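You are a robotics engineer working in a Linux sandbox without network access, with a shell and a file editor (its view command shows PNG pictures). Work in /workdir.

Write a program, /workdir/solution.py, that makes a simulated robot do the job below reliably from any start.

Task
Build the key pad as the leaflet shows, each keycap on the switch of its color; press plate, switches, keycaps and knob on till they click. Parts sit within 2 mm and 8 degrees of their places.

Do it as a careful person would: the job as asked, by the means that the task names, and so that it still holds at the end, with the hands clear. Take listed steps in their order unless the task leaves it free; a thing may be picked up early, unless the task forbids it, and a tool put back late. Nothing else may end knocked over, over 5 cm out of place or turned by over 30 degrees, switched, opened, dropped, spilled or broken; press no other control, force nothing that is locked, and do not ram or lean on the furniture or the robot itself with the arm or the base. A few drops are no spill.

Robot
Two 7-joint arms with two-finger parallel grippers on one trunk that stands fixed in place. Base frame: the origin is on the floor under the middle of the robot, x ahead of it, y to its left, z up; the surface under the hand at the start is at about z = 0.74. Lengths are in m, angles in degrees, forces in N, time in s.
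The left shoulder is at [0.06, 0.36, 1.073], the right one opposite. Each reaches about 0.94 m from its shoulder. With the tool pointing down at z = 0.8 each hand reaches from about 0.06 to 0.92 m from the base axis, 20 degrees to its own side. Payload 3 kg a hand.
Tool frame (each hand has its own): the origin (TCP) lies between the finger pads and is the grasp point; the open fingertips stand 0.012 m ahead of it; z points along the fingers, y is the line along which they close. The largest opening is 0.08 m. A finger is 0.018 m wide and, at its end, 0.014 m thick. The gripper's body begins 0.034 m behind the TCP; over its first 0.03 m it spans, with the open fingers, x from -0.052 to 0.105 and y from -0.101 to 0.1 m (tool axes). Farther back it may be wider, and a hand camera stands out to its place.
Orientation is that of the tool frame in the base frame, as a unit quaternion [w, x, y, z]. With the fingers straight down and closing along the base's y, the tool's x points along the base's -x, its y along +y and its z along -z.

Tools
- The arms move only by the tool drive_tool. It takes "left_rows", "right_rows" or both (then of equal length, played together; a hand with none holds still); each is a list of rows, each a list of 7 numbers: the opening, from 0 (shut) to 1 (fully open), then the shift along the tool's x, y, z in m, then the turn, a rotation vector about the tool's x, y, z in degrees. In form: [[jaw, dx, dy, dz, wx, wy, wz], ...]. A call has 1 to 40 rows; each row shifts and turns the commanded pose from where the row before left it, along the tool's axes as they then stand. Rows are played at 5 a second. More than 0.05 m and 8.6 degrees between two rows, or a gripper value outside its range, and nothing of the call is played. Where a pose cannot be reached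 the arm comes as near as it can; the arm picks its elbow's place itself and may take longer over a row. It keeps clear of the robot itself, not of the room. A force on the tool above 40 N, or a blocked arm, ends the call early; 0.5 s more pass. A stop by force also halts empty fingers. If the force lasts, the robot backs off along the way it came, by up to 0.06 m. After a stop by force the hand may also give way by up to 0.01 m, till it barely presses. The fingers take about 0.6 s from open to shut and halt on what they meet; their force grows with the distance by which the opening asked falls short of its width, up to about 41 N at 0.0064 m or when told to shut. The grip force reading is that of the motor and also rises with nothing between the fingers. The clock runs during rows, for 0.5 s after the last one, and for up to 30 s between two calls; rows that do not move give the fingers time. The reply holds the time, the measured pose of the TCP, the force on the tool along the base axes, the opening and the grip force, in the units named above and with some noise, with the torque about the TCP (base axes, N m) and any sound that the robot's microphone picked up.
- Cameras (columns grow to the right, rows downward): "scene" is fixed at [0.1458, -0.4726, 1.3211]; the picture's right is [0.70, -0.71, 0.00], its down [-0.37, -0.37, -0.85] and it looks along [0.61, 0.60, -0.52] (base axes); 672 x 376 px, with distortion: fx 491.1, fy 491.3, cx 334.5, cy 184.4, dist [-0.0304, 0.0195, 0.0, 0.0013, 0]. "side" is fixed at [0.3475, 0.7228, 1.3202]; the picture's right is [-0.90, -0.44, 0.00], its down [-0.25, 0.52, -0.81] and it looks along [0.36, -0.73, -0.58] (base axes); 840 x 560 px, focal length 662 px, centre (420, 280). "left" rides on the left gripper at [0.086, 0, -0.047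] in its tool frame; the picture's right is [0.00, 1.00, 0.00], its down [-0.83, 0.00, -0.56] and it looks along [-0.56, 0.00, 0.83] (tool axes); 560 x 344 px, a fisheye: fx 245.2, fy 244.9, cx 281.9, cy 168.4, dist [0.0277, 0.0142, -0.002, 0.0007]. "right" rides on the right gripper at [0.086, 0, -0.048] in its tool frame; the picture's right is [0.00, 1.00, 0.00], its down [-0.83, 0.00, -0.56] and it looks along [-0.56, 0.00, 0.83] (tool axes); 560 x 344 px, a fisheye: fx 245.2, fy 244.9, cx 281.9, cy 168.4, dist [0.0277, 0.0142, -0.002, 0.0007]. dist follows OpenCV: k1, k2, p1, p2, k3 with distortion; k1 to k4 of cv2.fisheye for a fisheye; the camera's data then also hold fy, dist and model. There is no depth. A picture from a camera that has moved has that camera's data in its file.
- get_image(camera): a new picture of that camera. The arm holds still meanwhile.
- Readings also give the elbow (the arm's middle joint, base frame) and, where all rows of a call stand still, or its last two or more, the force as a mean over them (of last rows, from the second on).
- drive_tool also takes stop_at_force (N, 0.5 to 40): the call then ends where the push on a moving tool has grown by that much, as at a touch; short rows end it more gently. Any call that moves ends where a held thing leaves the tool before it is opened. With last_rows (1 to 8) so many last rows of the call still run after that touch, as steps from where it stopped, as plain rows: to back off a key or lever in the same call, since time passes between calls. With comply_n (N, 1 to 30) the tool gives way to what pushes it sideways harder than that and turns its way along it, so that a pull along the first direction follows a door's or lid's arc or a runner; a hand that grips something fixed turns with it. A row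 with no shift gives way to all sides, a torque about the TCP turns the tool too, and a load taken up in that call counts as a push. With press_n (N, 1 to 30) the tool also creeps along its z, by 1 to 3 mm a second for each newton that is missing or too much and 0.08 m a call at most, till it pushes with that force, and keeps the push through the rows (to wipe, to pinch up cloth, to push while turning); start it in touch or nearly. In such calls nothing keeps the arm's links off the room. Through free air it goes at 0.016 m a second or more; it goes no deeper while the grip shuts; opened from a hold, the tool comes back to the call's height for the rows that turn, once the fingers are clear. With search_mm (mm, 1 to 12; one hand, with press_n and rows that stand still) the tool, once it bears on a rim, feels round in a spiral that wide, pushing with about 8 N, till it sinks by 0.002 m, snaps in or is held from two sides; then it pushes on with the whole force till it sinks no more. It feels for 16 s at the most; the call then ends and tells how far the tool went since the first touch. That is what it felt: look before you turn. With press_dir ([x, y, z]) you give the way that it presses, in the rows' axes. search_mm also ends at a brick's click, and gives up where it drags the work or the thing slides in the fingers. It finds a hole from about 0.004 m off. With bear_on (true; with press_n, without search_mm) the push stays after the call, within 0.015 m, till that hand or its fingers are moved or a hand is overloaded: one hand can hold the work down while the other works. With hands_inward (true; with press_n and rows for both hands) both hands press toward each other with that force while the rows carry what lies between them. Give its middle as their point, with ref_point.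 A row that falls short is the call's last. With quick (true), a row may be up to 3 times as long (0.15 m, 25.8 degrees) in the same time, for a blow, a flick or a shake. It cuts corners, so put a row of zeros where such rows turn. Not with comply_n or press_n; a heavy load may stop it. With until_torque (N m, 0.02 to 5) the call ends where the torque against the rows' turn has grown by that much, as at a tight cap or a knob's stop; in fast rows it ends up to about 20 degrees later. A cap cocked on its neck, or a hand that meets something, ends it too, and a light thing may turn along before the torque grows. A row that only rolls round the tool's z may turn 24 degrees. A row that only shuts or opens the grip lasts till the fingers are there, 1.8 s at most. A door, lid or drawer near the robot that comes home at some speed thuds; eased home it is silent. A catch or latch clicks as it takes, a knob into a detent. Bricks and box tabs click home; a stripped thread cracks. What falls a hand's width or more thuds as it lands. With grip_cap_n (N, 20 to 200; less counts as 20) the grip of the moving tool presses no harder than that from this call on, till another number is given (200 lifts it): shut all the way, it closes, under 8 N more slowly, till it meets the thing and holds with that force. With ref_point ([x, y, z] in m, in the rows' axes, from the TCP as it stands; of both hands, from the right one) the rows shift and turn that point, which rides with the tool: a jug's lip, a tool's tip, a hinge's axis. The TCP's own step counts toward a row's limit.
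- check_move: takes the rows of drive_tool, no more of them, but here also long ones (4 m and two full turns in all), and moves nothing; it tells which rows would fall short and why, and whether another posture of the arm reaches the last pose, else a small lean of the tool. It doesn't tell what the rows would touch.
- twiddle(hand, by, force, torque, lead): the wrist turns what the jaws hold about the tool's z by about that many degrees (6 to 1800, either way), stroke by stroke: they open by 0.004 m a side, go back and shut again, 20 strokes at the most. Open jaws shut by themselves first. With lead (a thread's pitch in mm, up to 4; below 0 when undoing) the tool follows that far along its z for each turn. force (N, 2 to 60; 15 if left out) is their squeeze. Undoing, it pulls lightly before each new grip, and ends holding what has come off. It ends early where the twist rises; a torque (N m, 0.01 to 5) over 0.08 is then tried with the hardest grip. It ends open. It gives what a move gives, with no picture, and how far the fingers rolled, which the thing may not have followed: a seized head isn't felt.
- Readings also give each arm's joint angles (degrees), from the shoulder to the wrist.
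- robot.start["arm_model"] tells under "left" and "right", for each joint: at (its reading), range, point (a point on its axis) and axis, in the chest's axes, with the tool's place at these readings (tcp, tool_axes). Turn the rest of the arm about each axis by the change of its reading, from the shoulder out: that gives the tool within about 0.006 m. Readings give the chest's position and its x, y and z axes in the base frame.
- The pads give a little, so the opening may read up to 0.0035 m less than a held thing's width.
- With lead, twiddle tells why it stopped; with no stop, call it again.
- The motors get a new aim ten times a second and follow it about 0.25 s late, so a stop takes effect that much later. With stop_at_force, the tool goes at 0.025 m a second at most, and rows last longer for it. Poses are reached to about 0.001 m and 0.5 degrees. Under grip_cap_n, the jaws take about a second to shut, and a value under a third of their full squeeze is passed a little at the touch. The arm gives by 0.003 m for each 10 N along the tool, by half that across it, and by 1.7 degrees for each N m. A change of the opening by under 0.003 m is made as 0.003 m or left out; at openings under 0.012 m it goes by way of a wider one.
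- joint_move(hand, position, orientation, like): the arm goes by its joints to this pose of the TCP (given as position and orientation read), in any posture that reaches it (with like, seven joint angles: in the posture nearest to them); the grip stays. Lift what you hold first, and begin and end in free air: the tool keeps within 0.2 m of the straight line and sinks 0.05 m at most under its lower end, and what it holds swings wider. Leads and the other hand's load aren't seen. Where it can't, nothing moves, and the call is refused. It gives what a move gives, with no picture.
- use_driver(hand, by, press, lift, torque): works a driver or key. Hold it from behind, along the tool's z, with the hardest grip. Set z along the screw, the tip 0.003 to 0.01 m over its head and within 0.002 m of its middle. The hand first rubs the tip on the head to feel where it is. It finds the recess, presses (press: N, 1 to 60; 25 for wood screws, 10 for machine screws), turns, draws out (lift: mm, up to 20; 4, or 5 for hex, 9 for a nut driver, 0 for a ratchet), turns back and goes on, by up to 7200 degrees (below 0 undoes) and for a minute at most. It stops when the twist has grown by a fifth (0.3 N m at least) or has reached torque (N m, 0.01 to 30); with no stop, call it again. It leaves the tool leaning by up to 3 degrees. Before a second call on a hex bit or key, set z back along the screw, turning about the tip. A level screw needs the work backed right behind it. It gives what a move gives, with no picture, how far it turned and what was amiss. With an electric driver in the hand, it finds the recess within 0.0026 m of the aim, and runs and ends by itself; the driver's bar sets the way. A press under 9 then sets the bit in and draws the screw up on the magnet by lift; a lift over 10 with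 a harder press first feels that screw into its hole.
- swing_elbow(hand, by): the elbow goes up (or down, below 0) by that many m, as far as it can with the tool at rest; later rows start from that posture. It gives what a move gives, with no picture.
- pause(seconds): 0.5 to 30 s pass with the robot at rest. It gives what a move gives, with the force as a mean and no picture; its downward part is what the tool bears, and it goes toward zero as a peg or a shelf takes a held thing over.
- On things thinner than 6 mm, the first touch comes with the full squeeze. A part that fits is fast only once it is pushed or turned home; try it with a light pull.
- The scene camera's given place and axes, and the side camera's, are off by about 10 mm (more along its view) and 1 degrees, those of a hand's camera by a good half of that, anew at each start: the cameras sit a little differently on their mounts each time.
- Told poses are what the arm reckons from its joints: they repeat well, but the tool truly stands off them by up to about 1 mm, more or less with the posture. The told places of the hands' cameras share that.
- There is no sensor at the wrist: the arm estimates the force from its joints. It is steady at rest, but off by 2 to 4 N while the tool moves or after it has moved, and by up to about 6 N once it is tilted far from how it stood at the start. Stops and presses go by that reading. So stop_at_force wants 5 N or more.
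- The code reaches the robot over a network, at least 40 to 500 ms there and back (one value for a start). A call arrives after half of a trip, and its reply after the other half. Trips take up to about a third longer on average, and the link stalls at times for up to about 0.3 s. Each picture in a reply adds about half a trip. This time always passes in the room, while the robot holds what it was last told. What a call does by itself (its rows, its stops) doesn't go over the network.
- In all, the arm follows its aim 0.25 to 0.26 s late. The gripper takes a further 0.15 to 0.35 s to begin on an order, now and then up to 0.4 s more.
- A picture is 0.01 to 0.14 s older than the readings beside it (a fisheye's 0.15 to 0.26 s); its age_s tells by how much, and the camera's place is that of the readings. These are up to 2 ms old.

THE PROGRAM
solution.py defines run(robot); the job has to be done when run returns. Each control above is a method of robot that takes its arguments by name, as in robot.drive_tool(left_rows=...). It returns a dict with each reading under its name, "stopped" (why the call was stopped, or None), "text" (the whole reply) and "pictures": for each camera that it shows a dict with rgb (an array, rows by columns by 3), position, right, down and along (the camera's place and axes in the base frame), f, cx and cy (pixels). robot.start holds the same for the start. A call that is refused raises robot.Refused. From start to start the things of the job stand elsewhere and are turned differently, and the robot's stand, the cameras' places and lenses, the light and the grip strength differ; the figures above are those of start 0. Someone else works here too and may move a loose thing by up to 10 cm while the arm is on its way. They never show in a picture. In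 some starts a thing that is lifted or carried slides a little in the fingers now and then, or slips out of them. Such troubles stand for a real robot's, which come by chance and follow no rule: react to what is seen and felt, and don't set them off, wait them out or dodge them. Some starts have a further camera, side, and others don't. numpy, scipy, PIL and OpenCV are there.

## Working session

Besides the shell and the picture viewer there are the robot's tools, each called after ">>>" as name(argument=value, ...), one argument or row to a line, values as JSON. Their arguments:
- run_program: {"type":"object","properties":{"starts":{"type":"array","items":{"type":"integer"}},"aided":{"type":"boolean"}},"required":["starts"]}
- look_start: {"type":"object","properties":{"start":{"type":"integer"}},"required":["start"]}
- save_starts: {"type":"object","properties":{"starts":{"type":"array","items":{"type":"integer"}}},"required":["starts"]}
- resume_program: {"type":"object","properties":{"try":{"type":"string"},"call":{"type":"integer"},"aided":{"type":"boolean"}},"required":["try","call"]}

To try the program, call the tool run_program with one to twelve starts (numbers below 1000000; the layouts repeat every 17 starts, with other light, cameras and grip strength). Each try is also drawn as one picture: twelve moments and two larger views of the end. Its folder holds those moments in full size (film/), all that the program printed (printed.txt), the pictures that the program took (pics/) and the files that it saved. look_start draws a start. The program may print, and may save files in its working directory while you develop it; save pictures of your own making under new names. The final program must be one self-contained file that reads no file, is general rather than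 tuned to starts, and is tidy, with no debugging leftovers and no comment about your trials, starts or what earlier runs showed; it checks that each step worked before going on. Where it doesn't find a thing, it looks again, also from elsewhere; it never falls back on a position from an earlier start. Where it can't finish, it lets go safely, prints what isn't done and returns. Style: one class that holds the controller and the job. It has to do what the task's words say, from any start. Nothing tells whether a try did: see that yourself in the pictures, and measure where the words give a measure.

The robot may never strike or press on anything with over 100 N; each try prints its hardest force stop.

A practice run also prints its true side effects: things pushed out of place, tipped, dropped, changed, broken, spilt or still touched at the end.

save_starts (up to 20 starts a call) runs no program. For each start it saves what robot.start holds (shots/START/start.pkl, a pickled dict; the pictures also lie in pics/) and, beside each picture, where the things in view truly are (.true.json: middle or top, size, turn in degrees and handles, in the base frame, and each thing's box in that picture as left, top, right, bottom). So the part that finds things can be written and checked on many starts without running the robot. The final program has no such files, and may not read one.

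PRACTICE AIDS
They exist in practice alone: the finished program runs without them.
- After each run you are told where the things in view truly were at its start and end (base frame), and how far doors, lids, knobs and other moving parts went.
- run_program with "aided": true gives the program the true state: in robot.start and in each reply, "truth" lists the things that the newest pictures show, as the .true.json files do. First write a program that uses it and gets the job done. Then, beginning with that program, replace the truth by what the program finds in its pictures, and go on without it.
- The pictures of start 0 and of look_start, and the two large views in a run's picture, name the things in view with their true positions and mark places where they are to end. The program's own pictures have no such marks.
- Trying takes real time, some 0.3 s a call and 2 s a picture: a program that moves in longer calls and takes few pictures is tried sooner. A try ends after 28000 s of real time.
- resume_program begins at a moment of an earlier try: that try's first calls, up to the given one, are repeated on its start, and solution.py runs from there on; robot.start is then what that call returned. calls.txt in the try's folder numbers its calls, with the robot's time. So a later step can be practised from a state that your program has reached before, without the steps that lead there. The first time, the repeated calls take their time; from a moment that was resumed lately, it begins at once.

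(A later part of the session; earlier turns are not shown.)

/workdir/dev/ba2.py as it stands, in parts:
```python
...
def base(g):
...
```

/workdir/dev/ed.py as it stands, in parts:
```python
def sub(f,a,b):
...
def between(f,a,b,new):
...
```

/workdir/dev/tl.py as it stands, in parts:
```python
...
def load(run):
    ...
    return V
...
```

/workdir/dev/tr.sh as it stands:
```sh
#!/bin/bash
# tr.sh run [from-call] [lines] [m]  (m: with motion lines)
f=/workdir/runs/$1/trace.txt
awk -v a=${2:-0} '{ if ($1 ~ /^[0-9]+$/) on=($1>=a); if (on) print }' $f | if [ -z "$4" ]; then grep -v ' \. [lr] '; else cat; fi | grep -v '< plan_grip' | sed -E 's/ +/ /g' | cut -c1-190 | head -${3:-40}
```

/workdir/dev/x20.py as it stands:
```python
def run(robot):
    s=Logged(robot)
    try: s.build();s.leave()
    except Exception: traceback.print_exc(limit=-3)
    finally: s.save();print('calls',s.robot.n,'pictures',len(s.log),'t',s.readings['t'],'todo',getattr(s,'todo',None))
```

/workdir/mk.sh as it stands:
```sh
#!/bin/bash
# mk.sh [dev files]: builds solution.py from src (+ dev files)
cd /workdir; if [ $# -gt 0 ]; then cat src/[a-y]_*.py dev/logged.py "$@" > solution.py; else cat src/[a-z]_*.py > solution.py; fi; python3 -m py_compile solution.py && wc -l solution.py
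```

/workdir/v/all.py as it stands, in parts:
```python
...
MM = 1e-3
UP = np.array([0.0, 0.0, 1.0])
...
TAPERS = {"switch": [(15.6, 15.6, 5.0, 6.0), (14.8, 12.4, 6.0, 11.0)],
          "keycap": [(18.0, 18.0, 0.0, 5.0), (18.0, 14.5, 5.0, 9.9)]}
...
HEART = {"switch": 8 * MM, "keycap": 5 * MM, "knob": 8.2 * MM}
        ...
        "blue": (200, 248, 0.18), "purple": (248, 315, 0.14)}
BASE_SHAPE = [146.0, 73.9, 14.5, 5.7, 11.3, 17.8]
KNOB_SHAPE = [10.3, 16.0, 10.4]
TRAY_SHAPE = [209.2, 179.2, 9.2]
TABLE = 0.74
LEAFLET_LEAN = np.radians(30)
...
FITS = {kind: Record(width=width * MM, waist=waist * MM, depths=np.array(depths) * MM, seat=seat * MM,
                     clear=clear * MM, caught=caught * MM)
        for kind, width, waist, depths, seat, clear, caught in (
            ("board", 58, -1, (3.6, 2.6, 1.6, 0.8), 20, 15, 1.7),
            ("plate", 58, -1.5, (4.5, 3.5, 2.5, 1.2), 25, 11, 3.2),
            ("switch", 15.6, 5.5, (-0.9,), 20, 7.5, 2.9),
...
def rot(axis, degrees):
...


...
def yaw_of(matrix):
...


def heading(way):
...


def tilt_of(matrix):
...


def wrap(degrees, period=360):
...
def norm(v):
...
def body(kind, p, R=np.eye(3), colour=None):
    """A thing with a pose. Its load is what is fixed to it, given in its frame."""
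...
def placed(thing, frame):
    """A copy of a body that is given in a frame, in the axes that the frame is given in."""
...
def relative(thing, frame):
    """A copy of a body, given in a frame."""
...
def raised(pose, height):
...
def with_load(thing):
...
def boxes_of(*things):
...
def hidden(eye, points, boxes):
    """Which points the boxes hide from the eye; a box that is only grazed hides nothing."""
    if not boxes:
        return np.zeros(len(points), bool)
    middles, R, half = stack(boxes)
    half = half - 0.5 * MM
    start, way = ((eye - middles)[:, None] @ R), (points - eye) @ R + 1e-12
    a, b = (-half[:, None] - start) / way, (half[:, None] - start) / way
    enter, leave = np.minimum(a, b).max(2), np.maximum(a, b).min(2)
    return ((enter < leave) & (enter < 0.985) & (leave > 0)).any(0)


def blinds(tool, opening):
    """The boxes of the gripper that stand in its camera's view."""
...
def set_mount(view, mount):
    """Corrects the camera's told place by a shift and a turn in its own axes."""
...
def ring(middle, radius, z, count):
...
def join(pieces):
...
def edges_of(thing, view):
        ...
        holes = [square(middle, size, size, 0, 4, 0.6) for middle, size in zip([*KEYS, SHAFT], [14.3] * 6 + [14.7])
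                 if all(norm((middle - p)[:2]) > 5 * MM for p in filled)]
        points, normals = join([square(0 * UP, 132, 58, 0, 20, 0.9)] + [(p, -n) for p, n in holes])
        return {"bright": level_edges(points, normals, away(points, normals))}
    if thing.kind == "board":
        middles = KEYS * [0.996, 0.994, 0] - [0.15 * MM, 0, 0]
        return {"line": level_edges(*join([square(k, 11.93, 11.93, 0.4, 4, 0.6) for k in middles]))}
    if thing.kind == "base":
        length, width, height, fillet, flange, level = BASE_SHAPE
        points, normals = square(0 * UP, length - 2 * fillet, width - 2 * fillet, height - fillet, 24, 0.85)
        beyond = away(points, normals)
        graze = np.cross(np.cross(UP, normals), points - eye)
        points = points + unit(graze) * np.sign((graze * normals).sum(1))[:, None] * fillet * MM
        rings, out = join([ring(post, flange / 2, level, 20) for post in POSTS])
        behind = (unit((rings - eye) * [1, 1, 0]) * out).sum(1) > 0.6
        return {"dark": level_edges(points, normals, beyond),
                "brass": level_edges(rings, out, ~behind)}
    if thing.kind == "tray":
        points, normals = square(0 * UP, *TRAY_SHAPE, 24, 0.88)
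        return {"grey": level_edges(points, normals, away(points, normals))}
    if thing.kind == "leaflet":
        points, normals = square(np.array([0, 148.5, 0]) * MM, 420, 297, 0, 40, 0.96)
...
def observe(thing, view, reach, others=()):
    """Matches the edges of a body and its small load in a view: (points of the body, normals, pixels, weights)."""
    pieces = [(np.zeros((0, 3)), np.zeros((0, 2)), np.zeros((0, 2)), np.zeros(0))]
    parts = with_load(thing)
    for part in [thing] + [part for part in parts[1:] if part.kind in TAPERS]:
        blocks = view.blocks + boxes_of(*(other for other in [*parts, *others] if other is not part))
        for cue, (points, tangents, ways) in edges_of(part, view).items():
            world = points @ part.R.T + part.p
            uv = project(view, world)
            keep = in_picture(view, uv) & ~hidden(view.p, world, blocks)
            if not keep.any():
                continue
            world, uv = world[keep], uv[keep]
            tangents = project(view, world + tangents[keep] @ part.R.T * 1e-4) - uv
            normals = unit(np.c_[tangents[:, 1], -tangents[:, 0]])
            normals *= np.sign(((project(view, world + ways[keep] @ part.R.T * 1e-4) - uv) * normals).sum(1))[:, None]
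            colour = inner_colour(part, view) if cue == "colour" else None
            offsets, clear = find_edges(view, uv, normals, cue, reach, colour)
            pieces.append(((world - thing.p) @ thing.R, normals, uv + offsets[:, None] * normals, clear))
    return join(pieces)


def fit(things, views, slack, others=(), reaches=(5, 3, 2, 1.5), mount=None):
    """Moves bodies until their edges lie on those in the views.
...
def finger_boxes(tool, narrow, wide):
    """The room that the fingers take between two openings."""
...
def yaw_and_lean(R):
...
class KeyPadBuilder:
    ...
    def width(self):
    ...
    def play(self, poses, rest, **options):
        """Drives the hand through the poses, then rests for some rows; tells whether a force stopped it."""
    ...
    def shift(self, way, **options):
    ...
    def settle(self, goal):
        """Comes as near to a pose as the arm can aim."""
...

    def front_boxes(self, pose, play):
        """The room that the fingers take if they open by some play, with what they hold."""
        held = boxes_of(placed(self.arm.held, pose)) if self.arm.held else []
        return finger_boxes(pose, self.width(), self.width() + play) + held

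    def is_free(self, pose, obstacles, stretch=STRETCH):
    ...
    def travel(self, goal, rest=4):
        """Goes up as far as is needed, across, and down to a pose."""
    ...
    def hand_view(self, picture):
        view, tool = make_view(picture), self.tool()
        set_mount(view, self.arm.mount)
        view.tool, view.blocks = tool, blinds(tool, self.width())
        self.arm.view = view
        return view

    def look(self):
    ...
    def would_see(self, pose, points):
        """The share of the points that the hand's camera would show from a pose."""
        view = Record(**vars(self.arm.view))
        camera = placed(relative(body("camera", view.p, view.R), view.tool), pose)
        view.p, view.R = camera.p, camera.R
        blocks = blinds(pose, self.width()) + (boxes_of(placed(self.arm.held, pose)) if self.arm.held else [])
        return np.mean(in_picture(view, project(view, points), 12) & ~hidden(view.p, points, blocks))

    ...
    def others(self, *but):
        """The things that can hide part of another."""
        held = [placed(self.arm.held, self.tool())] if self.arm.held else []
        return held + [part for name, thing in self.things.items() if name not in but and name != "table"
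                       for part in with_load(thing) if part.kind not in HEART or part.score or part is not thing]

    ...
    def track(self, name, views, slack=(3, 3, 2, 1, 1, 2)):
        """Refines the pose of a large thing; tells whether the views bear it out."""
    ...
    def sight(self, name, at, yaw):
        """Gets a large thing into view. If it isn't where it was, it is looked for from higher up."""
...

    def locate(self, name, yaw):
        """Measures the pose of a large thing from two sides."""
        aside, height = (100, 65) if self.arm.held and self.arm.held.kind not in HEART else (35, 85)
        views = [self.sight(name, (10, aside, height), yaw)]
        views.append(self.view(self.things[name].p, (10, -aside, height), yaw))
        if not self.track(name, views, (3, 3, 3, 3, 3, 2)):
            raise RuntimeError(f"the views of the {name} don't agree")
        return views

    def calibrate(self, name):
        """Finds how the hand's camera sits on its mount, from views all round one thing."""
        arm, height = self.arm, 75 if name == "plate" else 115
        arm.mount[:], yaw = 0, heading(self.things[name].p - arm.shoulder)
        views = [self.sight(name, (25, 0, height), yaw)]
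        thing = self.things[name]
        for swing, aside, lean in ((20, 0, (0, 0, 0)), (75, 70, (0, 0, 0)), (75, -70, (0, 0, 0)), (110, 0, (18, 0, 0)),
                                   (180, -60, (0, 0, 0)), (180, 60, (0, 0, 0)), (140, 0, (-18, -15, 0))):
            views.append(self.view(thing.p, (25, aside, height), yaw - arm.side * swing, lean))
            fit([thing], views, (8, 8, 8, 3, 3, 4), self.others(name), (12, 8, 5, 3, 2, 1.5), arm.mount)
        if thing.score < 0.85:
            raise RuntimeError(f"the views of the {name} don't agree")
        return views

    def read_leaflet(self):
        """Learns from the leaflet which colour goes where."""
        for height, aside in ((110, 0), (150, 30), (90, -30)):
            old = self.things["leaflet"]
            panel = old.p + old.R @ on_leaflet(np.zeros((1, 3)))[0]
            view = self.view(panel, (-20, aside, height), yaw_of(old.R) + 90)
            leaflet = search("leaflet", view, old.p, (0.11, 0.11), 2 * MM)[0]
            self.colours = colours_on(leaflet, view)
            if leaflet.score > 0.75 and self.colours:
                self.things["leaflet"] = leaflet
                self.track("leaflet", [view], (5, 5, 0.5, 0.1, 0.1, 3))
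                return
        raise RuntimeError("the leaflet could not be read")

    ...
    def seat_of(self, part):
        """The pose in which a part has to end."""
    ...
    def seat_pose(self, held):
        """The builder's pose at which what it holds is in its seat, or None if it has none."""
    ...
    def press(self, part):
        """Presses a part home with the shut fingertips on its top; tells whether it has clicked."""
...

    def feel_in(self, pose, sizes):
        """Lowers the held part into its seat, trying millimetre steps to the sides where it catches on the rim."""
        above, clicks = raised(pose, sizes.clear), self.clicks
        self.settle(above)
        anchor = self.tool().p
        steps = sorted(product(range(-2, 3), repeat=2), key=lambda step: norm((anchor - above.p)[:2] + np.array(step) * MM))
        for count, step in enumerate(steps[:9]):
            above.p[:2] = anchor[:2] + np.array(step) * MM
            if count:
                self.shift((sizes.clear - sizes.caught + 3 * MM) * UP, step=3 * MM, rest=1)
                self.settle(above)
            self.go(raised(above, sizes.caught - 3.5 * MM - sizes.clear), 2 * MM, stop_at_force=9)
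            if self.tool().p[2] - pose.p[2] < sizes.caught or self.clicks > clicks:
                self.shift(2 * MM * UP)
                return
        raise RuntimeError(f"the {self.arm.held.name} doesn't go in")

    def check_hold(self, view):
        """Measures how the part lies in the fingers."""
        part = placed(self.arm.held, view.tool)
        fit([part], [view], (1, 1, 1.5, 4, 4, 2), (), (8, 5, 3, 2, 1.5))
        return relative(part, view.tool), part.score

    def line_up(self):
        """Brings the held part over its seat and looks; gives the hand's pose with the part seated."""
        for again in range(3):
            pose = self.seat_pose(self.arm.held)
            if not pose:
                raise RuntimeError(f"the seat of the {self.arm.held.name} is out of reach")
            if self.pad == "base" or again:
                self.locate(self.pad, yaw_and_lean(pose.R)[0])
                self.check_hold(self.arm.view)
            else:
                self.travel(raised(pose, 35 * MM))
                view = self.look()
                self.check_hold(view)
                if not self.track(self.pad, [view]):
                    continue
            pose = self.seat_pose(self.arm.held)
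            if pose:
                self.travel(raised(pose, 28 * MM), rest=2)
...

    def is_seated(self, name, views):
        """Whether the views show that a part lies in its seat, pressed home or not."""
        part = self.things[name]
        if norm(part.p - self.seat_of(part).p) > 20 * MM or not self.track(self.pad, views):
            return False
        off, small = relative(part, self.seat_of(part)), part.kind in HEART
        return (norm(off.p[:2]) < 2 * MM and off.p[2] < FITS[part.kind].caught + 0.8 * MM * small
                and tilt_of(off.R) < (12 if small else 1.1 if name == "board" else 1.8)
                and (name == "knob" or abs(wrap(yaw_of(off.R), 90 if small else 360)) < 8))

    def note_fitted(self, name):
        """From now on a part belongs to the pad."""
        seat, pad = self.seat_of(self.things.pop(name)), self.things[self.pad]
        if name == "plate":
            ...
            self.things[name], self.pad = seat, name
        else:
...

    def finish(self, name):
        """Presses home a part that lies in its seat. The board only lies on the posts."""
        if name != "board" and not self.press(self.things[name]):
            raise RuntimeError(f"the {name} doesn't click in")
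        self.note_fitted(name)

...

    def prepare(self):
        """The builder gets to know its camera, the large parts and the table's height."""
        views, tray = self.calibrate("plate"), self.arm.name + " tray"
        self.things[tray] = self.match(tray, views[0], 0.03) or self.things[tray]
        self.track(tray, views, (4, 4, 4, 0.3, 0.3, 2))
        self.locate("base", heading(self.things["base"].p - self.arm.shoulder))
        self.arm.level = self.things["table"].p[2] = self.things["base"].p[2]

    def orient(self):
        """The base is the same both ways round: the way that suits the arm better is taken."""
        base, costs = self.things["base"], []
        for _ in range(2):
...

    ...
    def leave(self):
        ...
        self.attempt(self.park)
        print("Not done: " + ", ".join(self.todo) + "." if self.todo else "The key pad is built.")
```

>>> resume_program(
  try="024_start4",
  call=37,
)

```text
start 4: the program ran to its end; ended at 335 s after 143 calls; force stops 2, the hardest at 40 N; side effects: pad board is still touched; picture: runs/026_start4/film.png
truly, at the start (base frame, m): pad base middle [0.637, -0.224, 0.754], turned 172.0 degrees; pad circuit board middle [0.61, -0.404, 0.768], turned 89.0 degrees; switch plate middle [0.705, -0.405, 0.757], turned 89.0 degrees; red switch middle [0.75, -0.026, 0.752], turned -5.0 degrees; yellow switch middle [0.735, 0.025, 0.752], turned 90.0 degrees; blue switch middle [0.703, -0.002, 0.752], turned 122.0 degrees; green switch middle [0.735, -0.063, 0.752], turned 90.0 degrees; orange switch middle [0.774, -0.098, 0.748], turned -127.0 degrees; purple switch middle [0.593, 0.073, 0.752], turned 162.0 degrees; red keycap middle [0.663, 0.003, 0.749], turned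 -123.0 degrees; yellow keycap middle [0.717, 0.071, 0.749], turned -1.0 degrees; blue keycap middle [0.645, 0.07, 0.749], turned 163.0 degrees; green keycap middle [0.678, -0.036, 0.749], turned 24.0 degrees; orange keycap middle [0.604, 0.037, 0.749], turned -150.0 degrees; purple keycap middle [0.741, -0.109, 0.745], turned -85.0 degrees; volume knob middle [0.601, -0.024, 0.752], turned -14.0 degrees
truly, at the end (base frame, m): pad base middle [0.652, -0.208, 0.754], turned 171.0 degrees; pad circuit board middle [0.652, -0.208, 0.77], turned -9.0 degrees; switch plate middle [0.705, -0.405, 0.757], turned 89.0 degrees; red switch middle [0.75, -0.026, 0.752], turned -5.0 degrees; yellow switch middle [0.735, 0.025, 0.752], turned 90.0 degrees; blue switch middle [0.703, -0.002, 0.752], turned 122.0 degrees; green switch middle [0.735, -0.063, 0.752], turned 90.0 degrees; orange switch middle [0.774, -0.098, 0.748], turned -127.0 degrees; purple switch middle [0.593, 0.073, 0.752], turned 162.0 degrees; red keycap middle [0.663, 0.003, 0.749], turned -123.0 degrees; yellow keycap middle [0.717, 0.071, 0.749], turned -1.0 degrees; blue keycap middle [0.645, 0.07, 0.749], turned 163.0 degrees; green keycap middle [0.678, -0.036, 0.749], turned 24.0 degrees; orange keycap middle [0.604, 0.037, 0.749], turned -150.0 degrees; purple keycap middle [0.741, -0.109, 0.745], turned -85.0 degrees; volume knob middle [0.601, -0.024, 0.752], turned -14.0 degrees
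first False 2.816101470236698 [0.12 0.51 2.82]
drag (0, -1) 0.0 True ['6.6>3.1', '6.0>2.9', '6.0>0.1'] [ 0.7  2.5 -3.4] [ 2.59 -0.1   2.49]
wiggle (1, -1) 0.6 True ['2.9>0.2'] [ 0.8 -1.2 -3.3] [-2.24  0.15  4.86]
drag (1, 0) -0.6 True ['5.9>3.3', '6.1>3.5', '6.7>0.2'] [ 0.4  2.8 -3.1] [-0.38  0.35  4.06]
wiggle (1, -1) 0.6 True ['3.4>3.3', '2.0>0.2'] [-0.1  0.  -3.2] [0.06 0.01 1.85]
drag (0, 1) -0.6 True ['6.0>3.9', '7.0>3.7', '6.6>0.1'] [ 0.3  3.  -3.5] [ 1.32 -1.41  4.49]
wiggle (1, -1) 0.0 True ['2.0>0.0'] [ 0.3  0.  -2.9] [0.11 1.14 2.88]
drag (-1, 0) 0.6 True [] [0. 0. 0.] [-1.59 -0.19  4.96]
wiggle (-1, 0) 0.0 True ['2.5>0.1'] [ 0.3 -0.4 -3.8] [-0.04 -0.1   2.23]
drag (-1, -1) 0.0 True ['6.3>3.7', '6.9>3.6', '6.8>0.0'] [ 0.6  2.  -3.7] [-0.73  0.61  4.63]
wiggle (1, 0) -0.6 True ['1.9>0.0'] [ 0.6  0.3 -2.4] [-0.18 -0.44  2.14]
drag (1, -1) 0.6 False ['6.5>2.8', '6.0>3.1', '6.6>3.7', '7.0>3.8', '6.2>3.2', '5.8>3.8'] [4.1 3.  0.2] [-0.1  0.1  0.5]
wiggle (1, -1) 0.0 True ['3.7>3.7', '3.5>3.0', '2.0>0.3'] [ 0.5  0.5 -3.4] [-1.04  0.13  1.61]
drag (1, -1) -0.6 True ['6.3>3.8', '7.2>3.7', '6.6>0.1'] [ 1.3  3.1 -3.6] [-15.66  -6.01  36.66]
wiggle (0, -1) 0.6 True ['2.6>0.0'] [-0.4  0.2 -3.7] [-1.35  0.45  1.86]
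drag (1, 0) -0.6 True ['6.8>3.7', '6.8>3.0', '6.0>0.2'] [ 0.2  3.2 -3.5] [-0.86 -0.3   2.81]
wiggle (1, 0) 0.0 True [] [0. 0. 0.] [-0.93  0.47  2.52]
drag (-1, 1) -0.6 True ['6.0>4.2', '7.2>3.8', '6.6>0.2'] [ 0.1  2.8 -3. ] [1.46 0.23 3.27]
wiggle (0, -1) 0.0 True [] [0. 0. 0.] [-0.32  0.13  1.19]
drag (-1, 1) -0.6 True [] [0. 0. 0.] [1.67 0.12 1.47]
wiggle (1, 1) -0.6 True ['3.3>0.3'] [ 0.3 -0.2 -3.6] [-0.74 -0.2   2.66]
calls 143 todo ['board', 'plate']
```

```bash
cd /workdir && grep -n "36\.\|40 N\|above" runs/026_start4/trace.txt | head; grep -B4 -A4 "36\.7\]" runs/026_start4/trace.txt | cut -c1-200; grep -v "force on the tool changed" runs/026_start4/trace.txt runs/025_start4/trace.txt| grep stopped | cut -c1-220; awk '{print}' runs/025_start4/trace.txt | grep -E "F \[[^]]*[0-9]{2}\.[0-9]" | cut -c1-200
```

```text
3:   3    2    74 . r 8 [ 636.3 -223.4  793.9] F [0.1 1.1 0. ] w56.8  
4:   4    2    76 . r 3 [ 636.8 -223.2  781.6] F [-0.2  0.6  0.5] w56.8  
106: 106    2   268 . r 5 [ 650.1 -213.4  766.4] F [-15.7  -6.   36.7] w56.8  stopped in row 7 (right hand): the force on the tool passed 
 102    2   259 . r 4 [ 652.7 -216.1  770.1] F [-0.2  0.1  0.5] w56.8  stopped in row 5 (right hand): the force on the tool changed
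 103    2   262 . r 8 [ 652.6 -212.8  773.5] F [ 0.5 -0.3 -0.6] w56.8  
 104    2   264 . r 5 [ 653.4 -212.7  770. ] F [-1.2 -0.3  1.1] w56.8  stopped in row 5 (right hand): the force on the tool changed
 105    2   266 . r 8 [ 649.4 -213.7  772.9] F [-0.7  0.4  1. ] w56.8  
 106    2   268 . r 5 [ 650.1 -213.4  766.4] F [-15.7  -6.   36.7] w56.8  stopped in row 7 (right hand): the force on the tool passed 
 107    2   270 . r 4 [ 650.  -213.4  772. ] F [-0.5 -0.4 -2.4] w56.8  
 108    2   271 . r 1 [ 650.6 -214.7  772.8] F [ 1.1  0.1 -1.7] w56.8  
 109    2   272 . r 5 [ 650.6 -214.3  770. ] F [-1.5 -0.6  0.8] w56.8  stopped in row 4 (right hand): the force on the tool changed
 110    2   275 . r 11 [ 650.3 -214.1  768.9] F [-0.9  0.2 -0.3] w56.8  
runs/026_start4/trace.txt:  28    2   119 . r 4 [ 642.7 -219.7  769.8] F [-1.  -0.4  1. ] w56.8  stopped in row 4 (right hand): the force on the tool passed 
runs/026_start4/trace.txt: 106    2   268 . r 5 [ 650.1 -213.4  766.4] F [-15.7  -6.   36.7] w56.8  stopped in row 7 (right hand): the force on the tool passed 
runs/025_start4/trace.txt:   6    2    80 . r 9 [ 638.2 -224.3  770.1] F [-0.6  1.   0.5] w56.8  stopped in row 10 (right hand): the force on the tool change
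runs/025_start4/trace.txt:   7    2    89 . r 0 [ 633.9 -218.   766.4] F [-0.8 -0.7  7.4] w56.8  stopped in row 4 (right hand): the force on the tool passed 
runs/025_start4/trace.txt:  18    4   109 . r 0 [ 634.8 -219.   769.8] F [-1.7 -0.2  6.1] w56.8  stopped in row 4 (right hand): it sank and bears again, or i
runs/025_start4/trace.txt:  55   12   197 . r 9 [ 635.9 -215.7  770.2] F [0.9 0.4 1.2] w56.8  stopped in row 10 (right hand): the force on the tool change
```

```bash
cd /workdir
cd dev && python3 - <<'E'
from ed import *
sub('a','return ((enter < leave) & (enter < 0.985) & (leave > 0)).any(0)','return ((enter < leave) & (enter < 1 - MM / norm(points - eye)) & (leave > 0)).any(0)')
sub('a','''        length, width, height, fillet, flange, level = BASE_SHAPE
''','''        length, width, height, fillet = BASE_SHAPE
        brass, level = COLLAR if thing.load else FLANGE
''')
sub('a','ring(post, flange / 2, level, 20)','ring(post, brass / 2, level, 20)')
sub('a','''BASE_SHAPE = [146.0, 73.9, 14.5, 5.7, 11.3, 17.8]
KNOB_SHAPE = [10.3, 16.0, 10.4]
TRAY_SHAPE = [209.2, 179.2, 9.2]
''','''# In mm: the base's length, width, height and fillet; the width and height of the brass on its posts,
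# bare and with the board on; the knob's top radius, height and side radius; a tray's size.
BASE_SHAPE = (146.0, 73.9, 14.5, 5.7)
FLANGE, COLLAR = (11.3, 17.8), (7.6, 20.3)
KNOB_SHAPE = (10.3, 16.0, 10.4)
TRAY_SHAPE = (209.2, 179.2, 9.2)
''')
sub('f','''        view.tool, view.blocks = tool, blinds(tool, self.width())
''','''        view.tool, view.blocks = tool, blinds(tool, self.width()) + self.held_boxes(tool)
''')
sub('f','''blocks = blinds(pose, self.width()) + (boxes_of(placed(self.arm.held, pose)) if self.arm.held else [])''','''blocks = blinds(pose, self.width()) + self.held_boxes(pose)''')
sub('f','''        held = [placed(self.arm.held, self.tool())] if self.arm.held else []
        return held + [part for name, thing in self.things.items() if name not in but and name != "table"
                       for part in with_load(thing) if part.kind not in HEART or part.score or part is not thing]''',
'''        return [part for name, thing in self.things.items() if name not in but and name != "table"
                for part in with_load(thing) if part.kind not in HEART or part.score or part is not thing]''')
sub('e','''    def front_boxes(self, pose, play):
        """The room that the fingers take if they open by some play, with what they hold."""
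        held = boxes_of(placed(self.arm.held, pose)) if self.arm.held else []
        return finger_boxes(pose, self.width(), self.width() + play) + held
''','''    def held_boxes(self, pose):
        return boxes_of(placed(self.arm.held, pose)) if self.arm.held else []

    def front_boxes(self, pose, play):
        """The room that the fingers take if they open by some play, with what they hold."""
        return finger_boxes(pose, self.width(), self.width() + play) + self.held_boxes(pose)
''')
between('f','    def locate(','    def read_leaflet(','''    def locate(self, name, yaw):
        """Measures the pose of a large thing from two sides."""
        views = [self.sight(name, (10, 35, 85), yaw)]
        views.append(self.view(self.things[name].p, (10, -35, 85), yaw))
        if not self.track(name, views, (3, 3, 3, 3, 3, 2)):
            raise RuntimeError(f"the views of the {name} don't agree")
        return views

    def calibrate(self, name):
        """Finds how the hand's camera sits on its mount, from views all round the plate or a tray."""
        arm, height = self.arm, 75 if name == "plate" else 115
        arm.mount[:], yaw = 0, heading(self.things[name].p - arm.shoulder)
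        views = [self.sight(name, (25, 0, height), yaw)]
        rough = self.things[name]
        for swing, aside, lean in ((20, 0, (0, 0, 0)), (75, 70, (0, 0, 0)), (75, -70, (0, 0, 0)), (110, 0, (18, 0, 0)),
                                   (180, -60, (0, 0, 0)), (180, 60, (0, 0, 0)), (140, 0, (-18, -15, 0))):
            views.append(self.view(rough.p, (25, aside, height), yaw - arm.side * swing, lean))
        for swing in (0, 90):
            thing, arm.mount[:] = body(rough.kind, rough.p, rough.R @ rot("z", swing)), 0
            for count in range(1, len(views) + 1):
                set_mount(views[count - 1], arm.mount)
                fit([thing], views[:count], (8, 8, 8, 3, 3, 4), self.others(name), (16, 12, 8, 5, 3, 2, 1.5), arm.mount)
            if thing.score > 0.85:
                self.things[name] = thing
                return views
        raise RuntimeError(f"the views of the {name} don't agree")

''')
between('h','    def prepare(','    def orient(','''    def prepare(self):
        """The builder gets to know its camera, the large parts with their tray, and the table's height."""
        views, name = self.calibrate("plate"), self.arm.name + " tray"
        trays = [body("tray", self.things[name].p, self.things[name].R @ rot("z", swing)) for swing in (0, 90)]
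        for tray in trays:
            fit([tray], views, (15, 15, 3, 0.3, 0.3, 4), self.others(name), (24, 16, 12, 8, 5, 3, 2))
        self.things[name] = max(trays, key=lambda tray: tray.score)
        self.locate("base", heading(self.things["base"].p - self.arm.shoulder))
        self.arm.level = self.things["table"].p[2] = self.things["base"].p[2]

''')
between('g','    def feel_in(','    def is_seated(','''    def feel_in(self, pose, sizes):
        """Lowers the held part into its seat. Where it catches on a rim, it is rubbed lightly round till it sinks."""
        clicks, depth = self.clicks, pose.p[2] + sizes.caught - 3 * MM
        self.settle(raised(pose, sizes.clear))
        for radius in (1, 1, 2, 2, 1, 0):
            stopped = self.shift((depth - self.tool().p[2]) * UP, step=2 * MM, stop_at_force=7)
            tool = self.tool()
            ease = 0 if stopped else tool.p[2] - depth
            if tool.p[2] - pose.p[2] < sizes.caught or self.clicks > clicks or not radius:
                self.shift(ease * UP)
                if radius:
                    return
                break
            circle = [(0, 0), *np.round(ring(0 * UP, radius * 1.1, 0, 8 * radius)[0][:, :2], 3), (radius * MM, 0), (0, 0)]
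            self.play([body("tool", tool.p + [x, y, round(ease, 3) - MM], tool.R) for x, y in circle], 1)
        raise RuntimeError(f"the {self.arm.held.name} doesn't go in")

    def check_hold(self, view):
        """Measures how the part lies in the fingers, as it may have slid."""
        held, view = self.arm.held, Record(**{**vars(view), "blocks": blinds(view.tool, self.width())})
        tries = [placed(body(held.kind, held.p + [x * MM, 0, 0], held.R, held.colour), view.tool)
                 for x in (0, -3, 3, -6, 6, -9, 9, -12, 12)]
        for part in tries:
            fit([part], [view], (1.5, 1.5, 1.5, 4, 4, 2), (), (8, 5, 3, 2, 1.5))
        part = max(tries, key=lambda part: part.score)
        seen = relative(part, view.tool)
        if held.kind not in HEART:
            if part.score < 0.7:
                raise RuntimeError(f"it is not plain to see how the {held.name} is held")
            held.p, held.R = seen.p, seen.R
        return seen, part.score

    def aim(self):
        pose = self.seat_pose(self.arm.held)
        if not pose:
            raise RuntimeError(f"the seat of the {self.arm.held.name} is out of reach")
        return pose

    def line_up(self):
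        """Brings the held part over its seat and looks at both; gives the hand's pose with the part seated."""
        for again in range(3):
            pose, views = self.aim(), []
            if self.pad == "base" or again:
                side = np.sign((pose.p - self.tool().p) @ pose.R[:, 1]) * (-1) ** again
                views = [self.sight(self.pad, (10, 100 * side, 65), yaw_and_lean(pose.R)[0])]
            self.travel(raised(self.aim(), 35 * MM))
            views.append(self.look())
            self.check_hold(views[-1])
            if self.track(self.pad, views):
                return self.aim()
        raise RuntimeError("the pad is not where it was")

''')
E
cat > t_b.py <<'E'
from tl import *
import tl
V=load('024_start0');T=V[18].e['things'];b=copy(T['base']);bd=T['board']
vs=V[16:18]
fit([b],vs,(3,3,2,1,1,2),[bd],(8,5,3,2,1.5));print(b.p*1e3,yaw_of(b.R),b.score,b.edges,bd.p*1e3)
for C in ((7,21),(7.6,20.3),(8,20),(8,20.5),(7.6,21)):
    tl.COLLAR=C;b=copy(T['base']);b.load=[body('board',(0,0,.02))]
    fit([b],vs,(3,3,2,1,1,2),[],(8,5,3,2,1.5));print(C,b.p*1e3,yaw_of(b.R),b.score,b.edges)
    for v in vs:
        c=copy(b);fit([c],[v],(3,3,2,1,1,2),[],(8,5,3,2,1.5));print('    ',(c.p-b.p)*1e3,c.score)
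E
python3 t_b.py; cd ..; ./mk.sh dev/x20.py
```

```text
[650.952 102.682 739.971] -152.44975980066005 0.7375886524822695 104 [652.06 103.74 759.05]
(7, 21) [653.082 103.848 739.952] -152.4232747919008 0.7948717948717948 124
     [0.218 0.616 0.955] 0.8354430379746836
     [-0.168 -0.106 -0.03 ] 0.8227848101265823
(7.6, 20.3) [652.429 103.496 740.098] -152.45106646185044 0.9038461538461539 141
     [0.276 0.553 0.719] 0.8589743589743589
     [-0.044 -0.048  0.015] 0.9615384615384616
(8, 20) [652.175 103.394 740.185] -152.3814057109425 0.9615384615384616 150
     [0.253 0.373 0.455] 0.9230769230769231
     [ 0.027 -0.02   0.039] 1.0
(8, 20.5) [652.325 103.455 740.062] -152.43133195595004 0.967948717948718 151
     [0.236 0.317 0.378] 0.9102564102564102
     [-0.097  0.029 -0.157] 1.0
(7.6, 21) [652.68  103.63  739.914] -152.4385446056328 0.8653846153846154 135
     [0.266 0.478 0.693] 0.9102564102564102
     [-0.254 -0.017 -0.243] 0.9615384615384616
1559 solution.py
```

```bash
cd /workdir/dev && python3 - <<'E'
from ed import *
sub('a','(11.3, 17.8), (7.6, 20.3)','(11.3, 17.8), (8.0, 20.0)')
sub('a','''    """Matches the edges of a body and its small load in a view''','''    """Matches the edges of a body and of what lies on it in a view''')
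sub('a','''[part for part in parts[1:] if part.kind in TAPERS]''','''[part for part in parts[1:] if part.kind in TAPERS or thing.kind == "base"]''')
between('g','    def is_seated(','    def note_fitted(','''    def is_seated(self, name, views):
        """Whether the views show that a part lies in its seat, pressed home or not."""
        part, small = self.things[name], self.things[name].kind in HEART
        if norm(part.p - self.seat_of(part).p) > 15 * MM or small and not self.track(self.pad, views):
            return False
        off = relative(part, self.seat_of(part))
        if not small:
            return off.p[2] < FITS[name].caught and tilt_of(part.R) < 1.1 + 0.7 * (name == "plate") and abs(yaw_of(off.R)) < 8
        return (norm(off.p[:2]) < 2 * MM and off.p[2] < FITS[part.kind].caught + 0.8 * MM and tilt_of(off.R) < 12
                and (name == "knob" or abs(wrap(yaw_of(off.R), 90)) < 8))

''')
sub('g','''        if name != "board" and not self.press(self.things[name]):
''','''        part, pad = self.things[name], self.things[self.pad]
        if part.kind not in HEART:
            pad.p, pad.R = np.r_[part.p[:2], pad.p[2]], rot("z", yaw_of(part.R))
        if name != "board" and not self.press(part):
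''')
sub('L',"def run(robot)","def run(robot)") if 0 else None
sub('dev/x20.py',"'todo',getattr(s,'todo',None)","'todo',s.todo[:1]")
sub('h','''print("Not done: " + ", ".join(self.todo) + "." if self.todo''','''print("Not done: " + ", ".join(self.todo) + "." if self.todo''')
E
cd ..; ./mk.sh dev/x20.py
```

```text
1563 solution.py
```

>>> run_program(
  starts=[0,4],
  aided=true,
)

```text
start 0: the program ran to its end; ended at 696 s after 374 calls; force stops 0; side effects: none; picture: runs/027_start0/film.png
truly, at the start (base frame, m): pad base middle [0.651, 0.102, 0.754], turned -152.0 degrees; pad circuit board middle [0.735, 0.304, 0.768], turned -105.0 degrees; switch plate middle [0.643, 0.328, 0.757], turned -105.0 degrees; red switch middle [0.648, -0.072, 0.752], turned 47.0 degrees; yellow switch middle [0.737, -0.028, 0.752], turned -27.0 degrees; blue switch middle [0.882, -0.189, 0.748], turned 142.0 degrees; green switch middle [0.65, -0.033, 0.752], turned -176.0 degrees; orange switch middle [0.684, -0.037, 0.752], turned -94.0 degrees; purple switch middle [0.574, -0.118, 0.748], turned -18.0 degrees; red keycap middle [0.76, -0.09, 0.749], turned 170.0 degrees; yellow keycap middle [0.762, -0.125, 0.749], turned -90.0 degrees; blue keycap middle [0.736, -0.167, 0.749], turned 76.0 degrees; green keycap middle [0.662, -0.123, 0.749], turned -113.0 degrees; orange keycap middle [0.647, -0.166, 0.749], turned 104.0 degrees; purple keycap middle [0.722, -0.124, 0.749], turned -35.0 degrees; volume knob middle [0.616, -0.126, 0.752], turned -19.0 degrees
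truly, at the end (base frame, m): pad base middle [0.651, 0.102, 0.754], turned -152.0 degrees; pad circuit board middle [0.651, 0.103, 0.77], turned -152.0 degrees; switch plate middle [0.609, 0.167, 0.741], turned -150.0 degrees; red switch middle [0.648, -0.072, 0.752], turned 47.0 degrees; yellow switch middle [0.737, -0.028, 0.752], turned -27.0 degrees; blue switch middle [0.882, -0.189, 0.748], turned 142.0 degrees; green switch middle [0.65, -0.033, 0.752], turned -176.0 degrees; orange switch middle [0.684, -0.037, 0.752], turned -94.0 degrees; purple switch middle [0.574, -0.118, 0.748], turned -18.0 degrees; red keycap middle [0.76, -0.09, 0.749], turned 170.0 degrees; yellow keycap middle [0.762, -0.125, 0.749], turned -90.0 degrees; blue keycap middle [0.736, -0.167, 0.749], turned 76.0 degrees; green keycap middle [0.662, -0.123, 0.749], turned -113.0 degrees; orange keycap middle [0.647, -0.166, 0.749], turned 104.0 degrees; purple keycap middle [0.722, -0.124, 0.749], turned -35.0 degrees; volume knob middle [0.616, -0.126, 0.752], turned -19.0 degrees
Trouble: it is not plain to see how the plate is held.
Trouble: it is not plain to see how the plate is held.
Trouble: the plate has slipped out of the fingers.
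Trouble: the fingers have not taken hold of the plate.
Trouble: the fingers have not taken hold of the plate.
Trouble: the fingers have not taken hold of the plate.
Trouble: the fingers have not taken hold of the plate.
Trouble: the fingers have not taken hold of the plate.
Trouble: the fingers have not taken hold of the plate.
Trouble: the fingers have not taken hold of the plate.
Trouble: the fingers have not taken hold of the plate.
Trouble: the fingers have not taken hold of the plate.
Trouble: the fingers have not taken hold of the plate.
Trouble: the fingers have not taken hold of the plate.
Trouble: the fingers have not taken hold of the plate.
Trouble: the fingers have not taken hold of the plate.
Trouble: the fingers have not taken hold of the plate.
Trouble: the fingers have not taken hold of the plate.
Trouble: the fingers have not taken hold of the plate.
Trouble: the fingers have not taken hold of the plate.
Trouble: the fingers have not taken hold of the plate.
Trouble: the fingers have not taken hold of the plate.
Trouble: the fingers have not taken hold of the plate.
Trouble: the fingers have not taken hold of the plate.
Trouble: the fingers have not taken hold of the plate.
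Trouble: the fingers have not taken hold of the plate.
Trouble: the fingers have not taken hold of the plate.
Trouble: the fingers have not taken hold of the plate.
Trouble: the fingers have not taken hold of the plate.
Not done: plate, red switch, yellow switch, blue switch, green switch, orange switch, purple switch, red keycap, yellow keycap, blue keycap, green keycap, orange keycap, purple keycap, knob.
calls 374 pictures 103 t 696.2 todo ['plate']

start 4: the program ran to its end; ended at 1299 s after 543 calls; force stops 0; side effects: none; picture: runs/027_start4/film.png
truly, at the start (base frame, m): pad base middle [0.637, -0.224, 0.754], turned 172.0 degrees; pad circuit board middle [0.61, -0.404, 0.768], turned 89.0 degrees; switch plate middle [0.705, -0.405, 0.757], turned 89.0 degrees; red switch middle [0.75, -0.026, 0.752], turned -5.0 degrees; yellow switch middle [0.735, 0.025, 0.752], turned 90.0 degrees; blue switch middle [0.703, -0.002, 0.752], turned 122.0 degrees; green switch middle [0.735, -0.063, 0.752], turned 90.0 degrees; orange switch middle [0.774, -0.098, 0.748], turned -127.0 degrees; purple switch middle [0.593, 0.073, 0.752], turned 162.0 degrees; red keycap middle [0.663, 0.003, 0.749], turned -123.0 degrees; yellow keycap middle [0.717, 0.071, 0.749], turned -1.0 degrees; blue keycap middle [0.645, 0.07, 0.749], turned 163.0 degrees; green keycap middle [0.678, -0.036, 0.749], turned 24.0 degrees; orange keycap middle [0.604, 0.037, 0.749], turned -150.0 degrees; purple keycap middle [0.741, -0.109, 0.745], turned -85.0 degrees; volume knob middle [0.601, -0.024, 0.752], turned -14.0 degrees
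truly, at the end (base frame, m): pad base middle [0.639, -0.222, 0.754], turned 171.0 degrees; pad circuit board middle [0.639, -0.222, 0.77], turned -9.0 degrees; switch plate middle [0.639, -0.222, 0.763], turned -9.0 degrees; red switch middle [0.602, -0.202, 0.768], turned -99.0 degrees; yellow switch middle [0.628, -0.206, 0.768], turned 81.0 degrees; blue switch middle [0.654, -0.21, 0.768], turned 81.0 degrees; green switch middle [0.598, -0.231, 0.768], turned 81.0 degrees; orange switch middle [0.623, -0.235, 0.768], turned 81.0 degrees; purple switch middle [0.649, -0.239, 0.768], turned -99.0 degrees; red keycap middle [0.602, -0.202, 0.776], turned 171.0 degrees; yellow keycap middle [0.628, -0.206, 0.776], turned -9.0 degrees; blue keycap middle [0.654, -0.21, 0.776], turned 81.0 degrees; green keycap middle [0.608, -0.235, 0.774], turned -101.0 degrees; orange keycap middle [0.604, 0.037, 0.749], turned -150.0 degrees; purple keycap middle [0.741, -0.109, 0.745], turned -85.0 degrees; volume knob middle [0.601, -0.024, 0.752], turned -14.0 degrees
Trouble: there is no way to take hold of the green keycap.
Trouble: there is no way to take hold of the green keycap.
Trouble: there is no way to take hold of the green keycap.
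Trouble: there is no way to take hold of the green keycap.
Trouble: there is no way to take hold of the green keycap.
Trouble: there is no way to take hold of the green keycap.
Trouble: there is no way to take hold of the green keycap.
Trouble: there is no way to take hold of the green keycap.
Trouble: there is no way to take hold of the green keycap.
Trouble: there is no way to take hold of the green keycap.
Trouble: there is no way to take hold of the green keycap.
Trouble: there is no way to take hold of the green keycap.
Trouble: there is no way to take hold of the green keycap.
Trouble: there is no way to take hold of the green keycap.
Trouble: there is no way to take hold of the green keycap.
Trouble: there is no way to take hold of the green keycap.
Trouble: there is no way to take hold of the green keycap.
Trouble: there is no way to take hold of the green keycap.
Trouble: there is no way to take hold of the green keycap.
Trouble: there is no way to take hold of the green keycap.
Trouble: there is no way to take hold of the green keycap.
Trouble: there is no way to take hold of the green keycap.
Trouble: there is no way to take hold of the green keycap.
Trouble: there is no way to take hold of the green keycap.
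Trouble: there is no way to take hold of the green keycap.
Trouble: there is no way to take hold of the green keycap.
Trouble: there is no way to take hold of the green keycap.
Not done: green keycap, orange keycap, purple keycap, knob.
calls 543 pictures 141 t 1298.9 todo ['green keycap']
```

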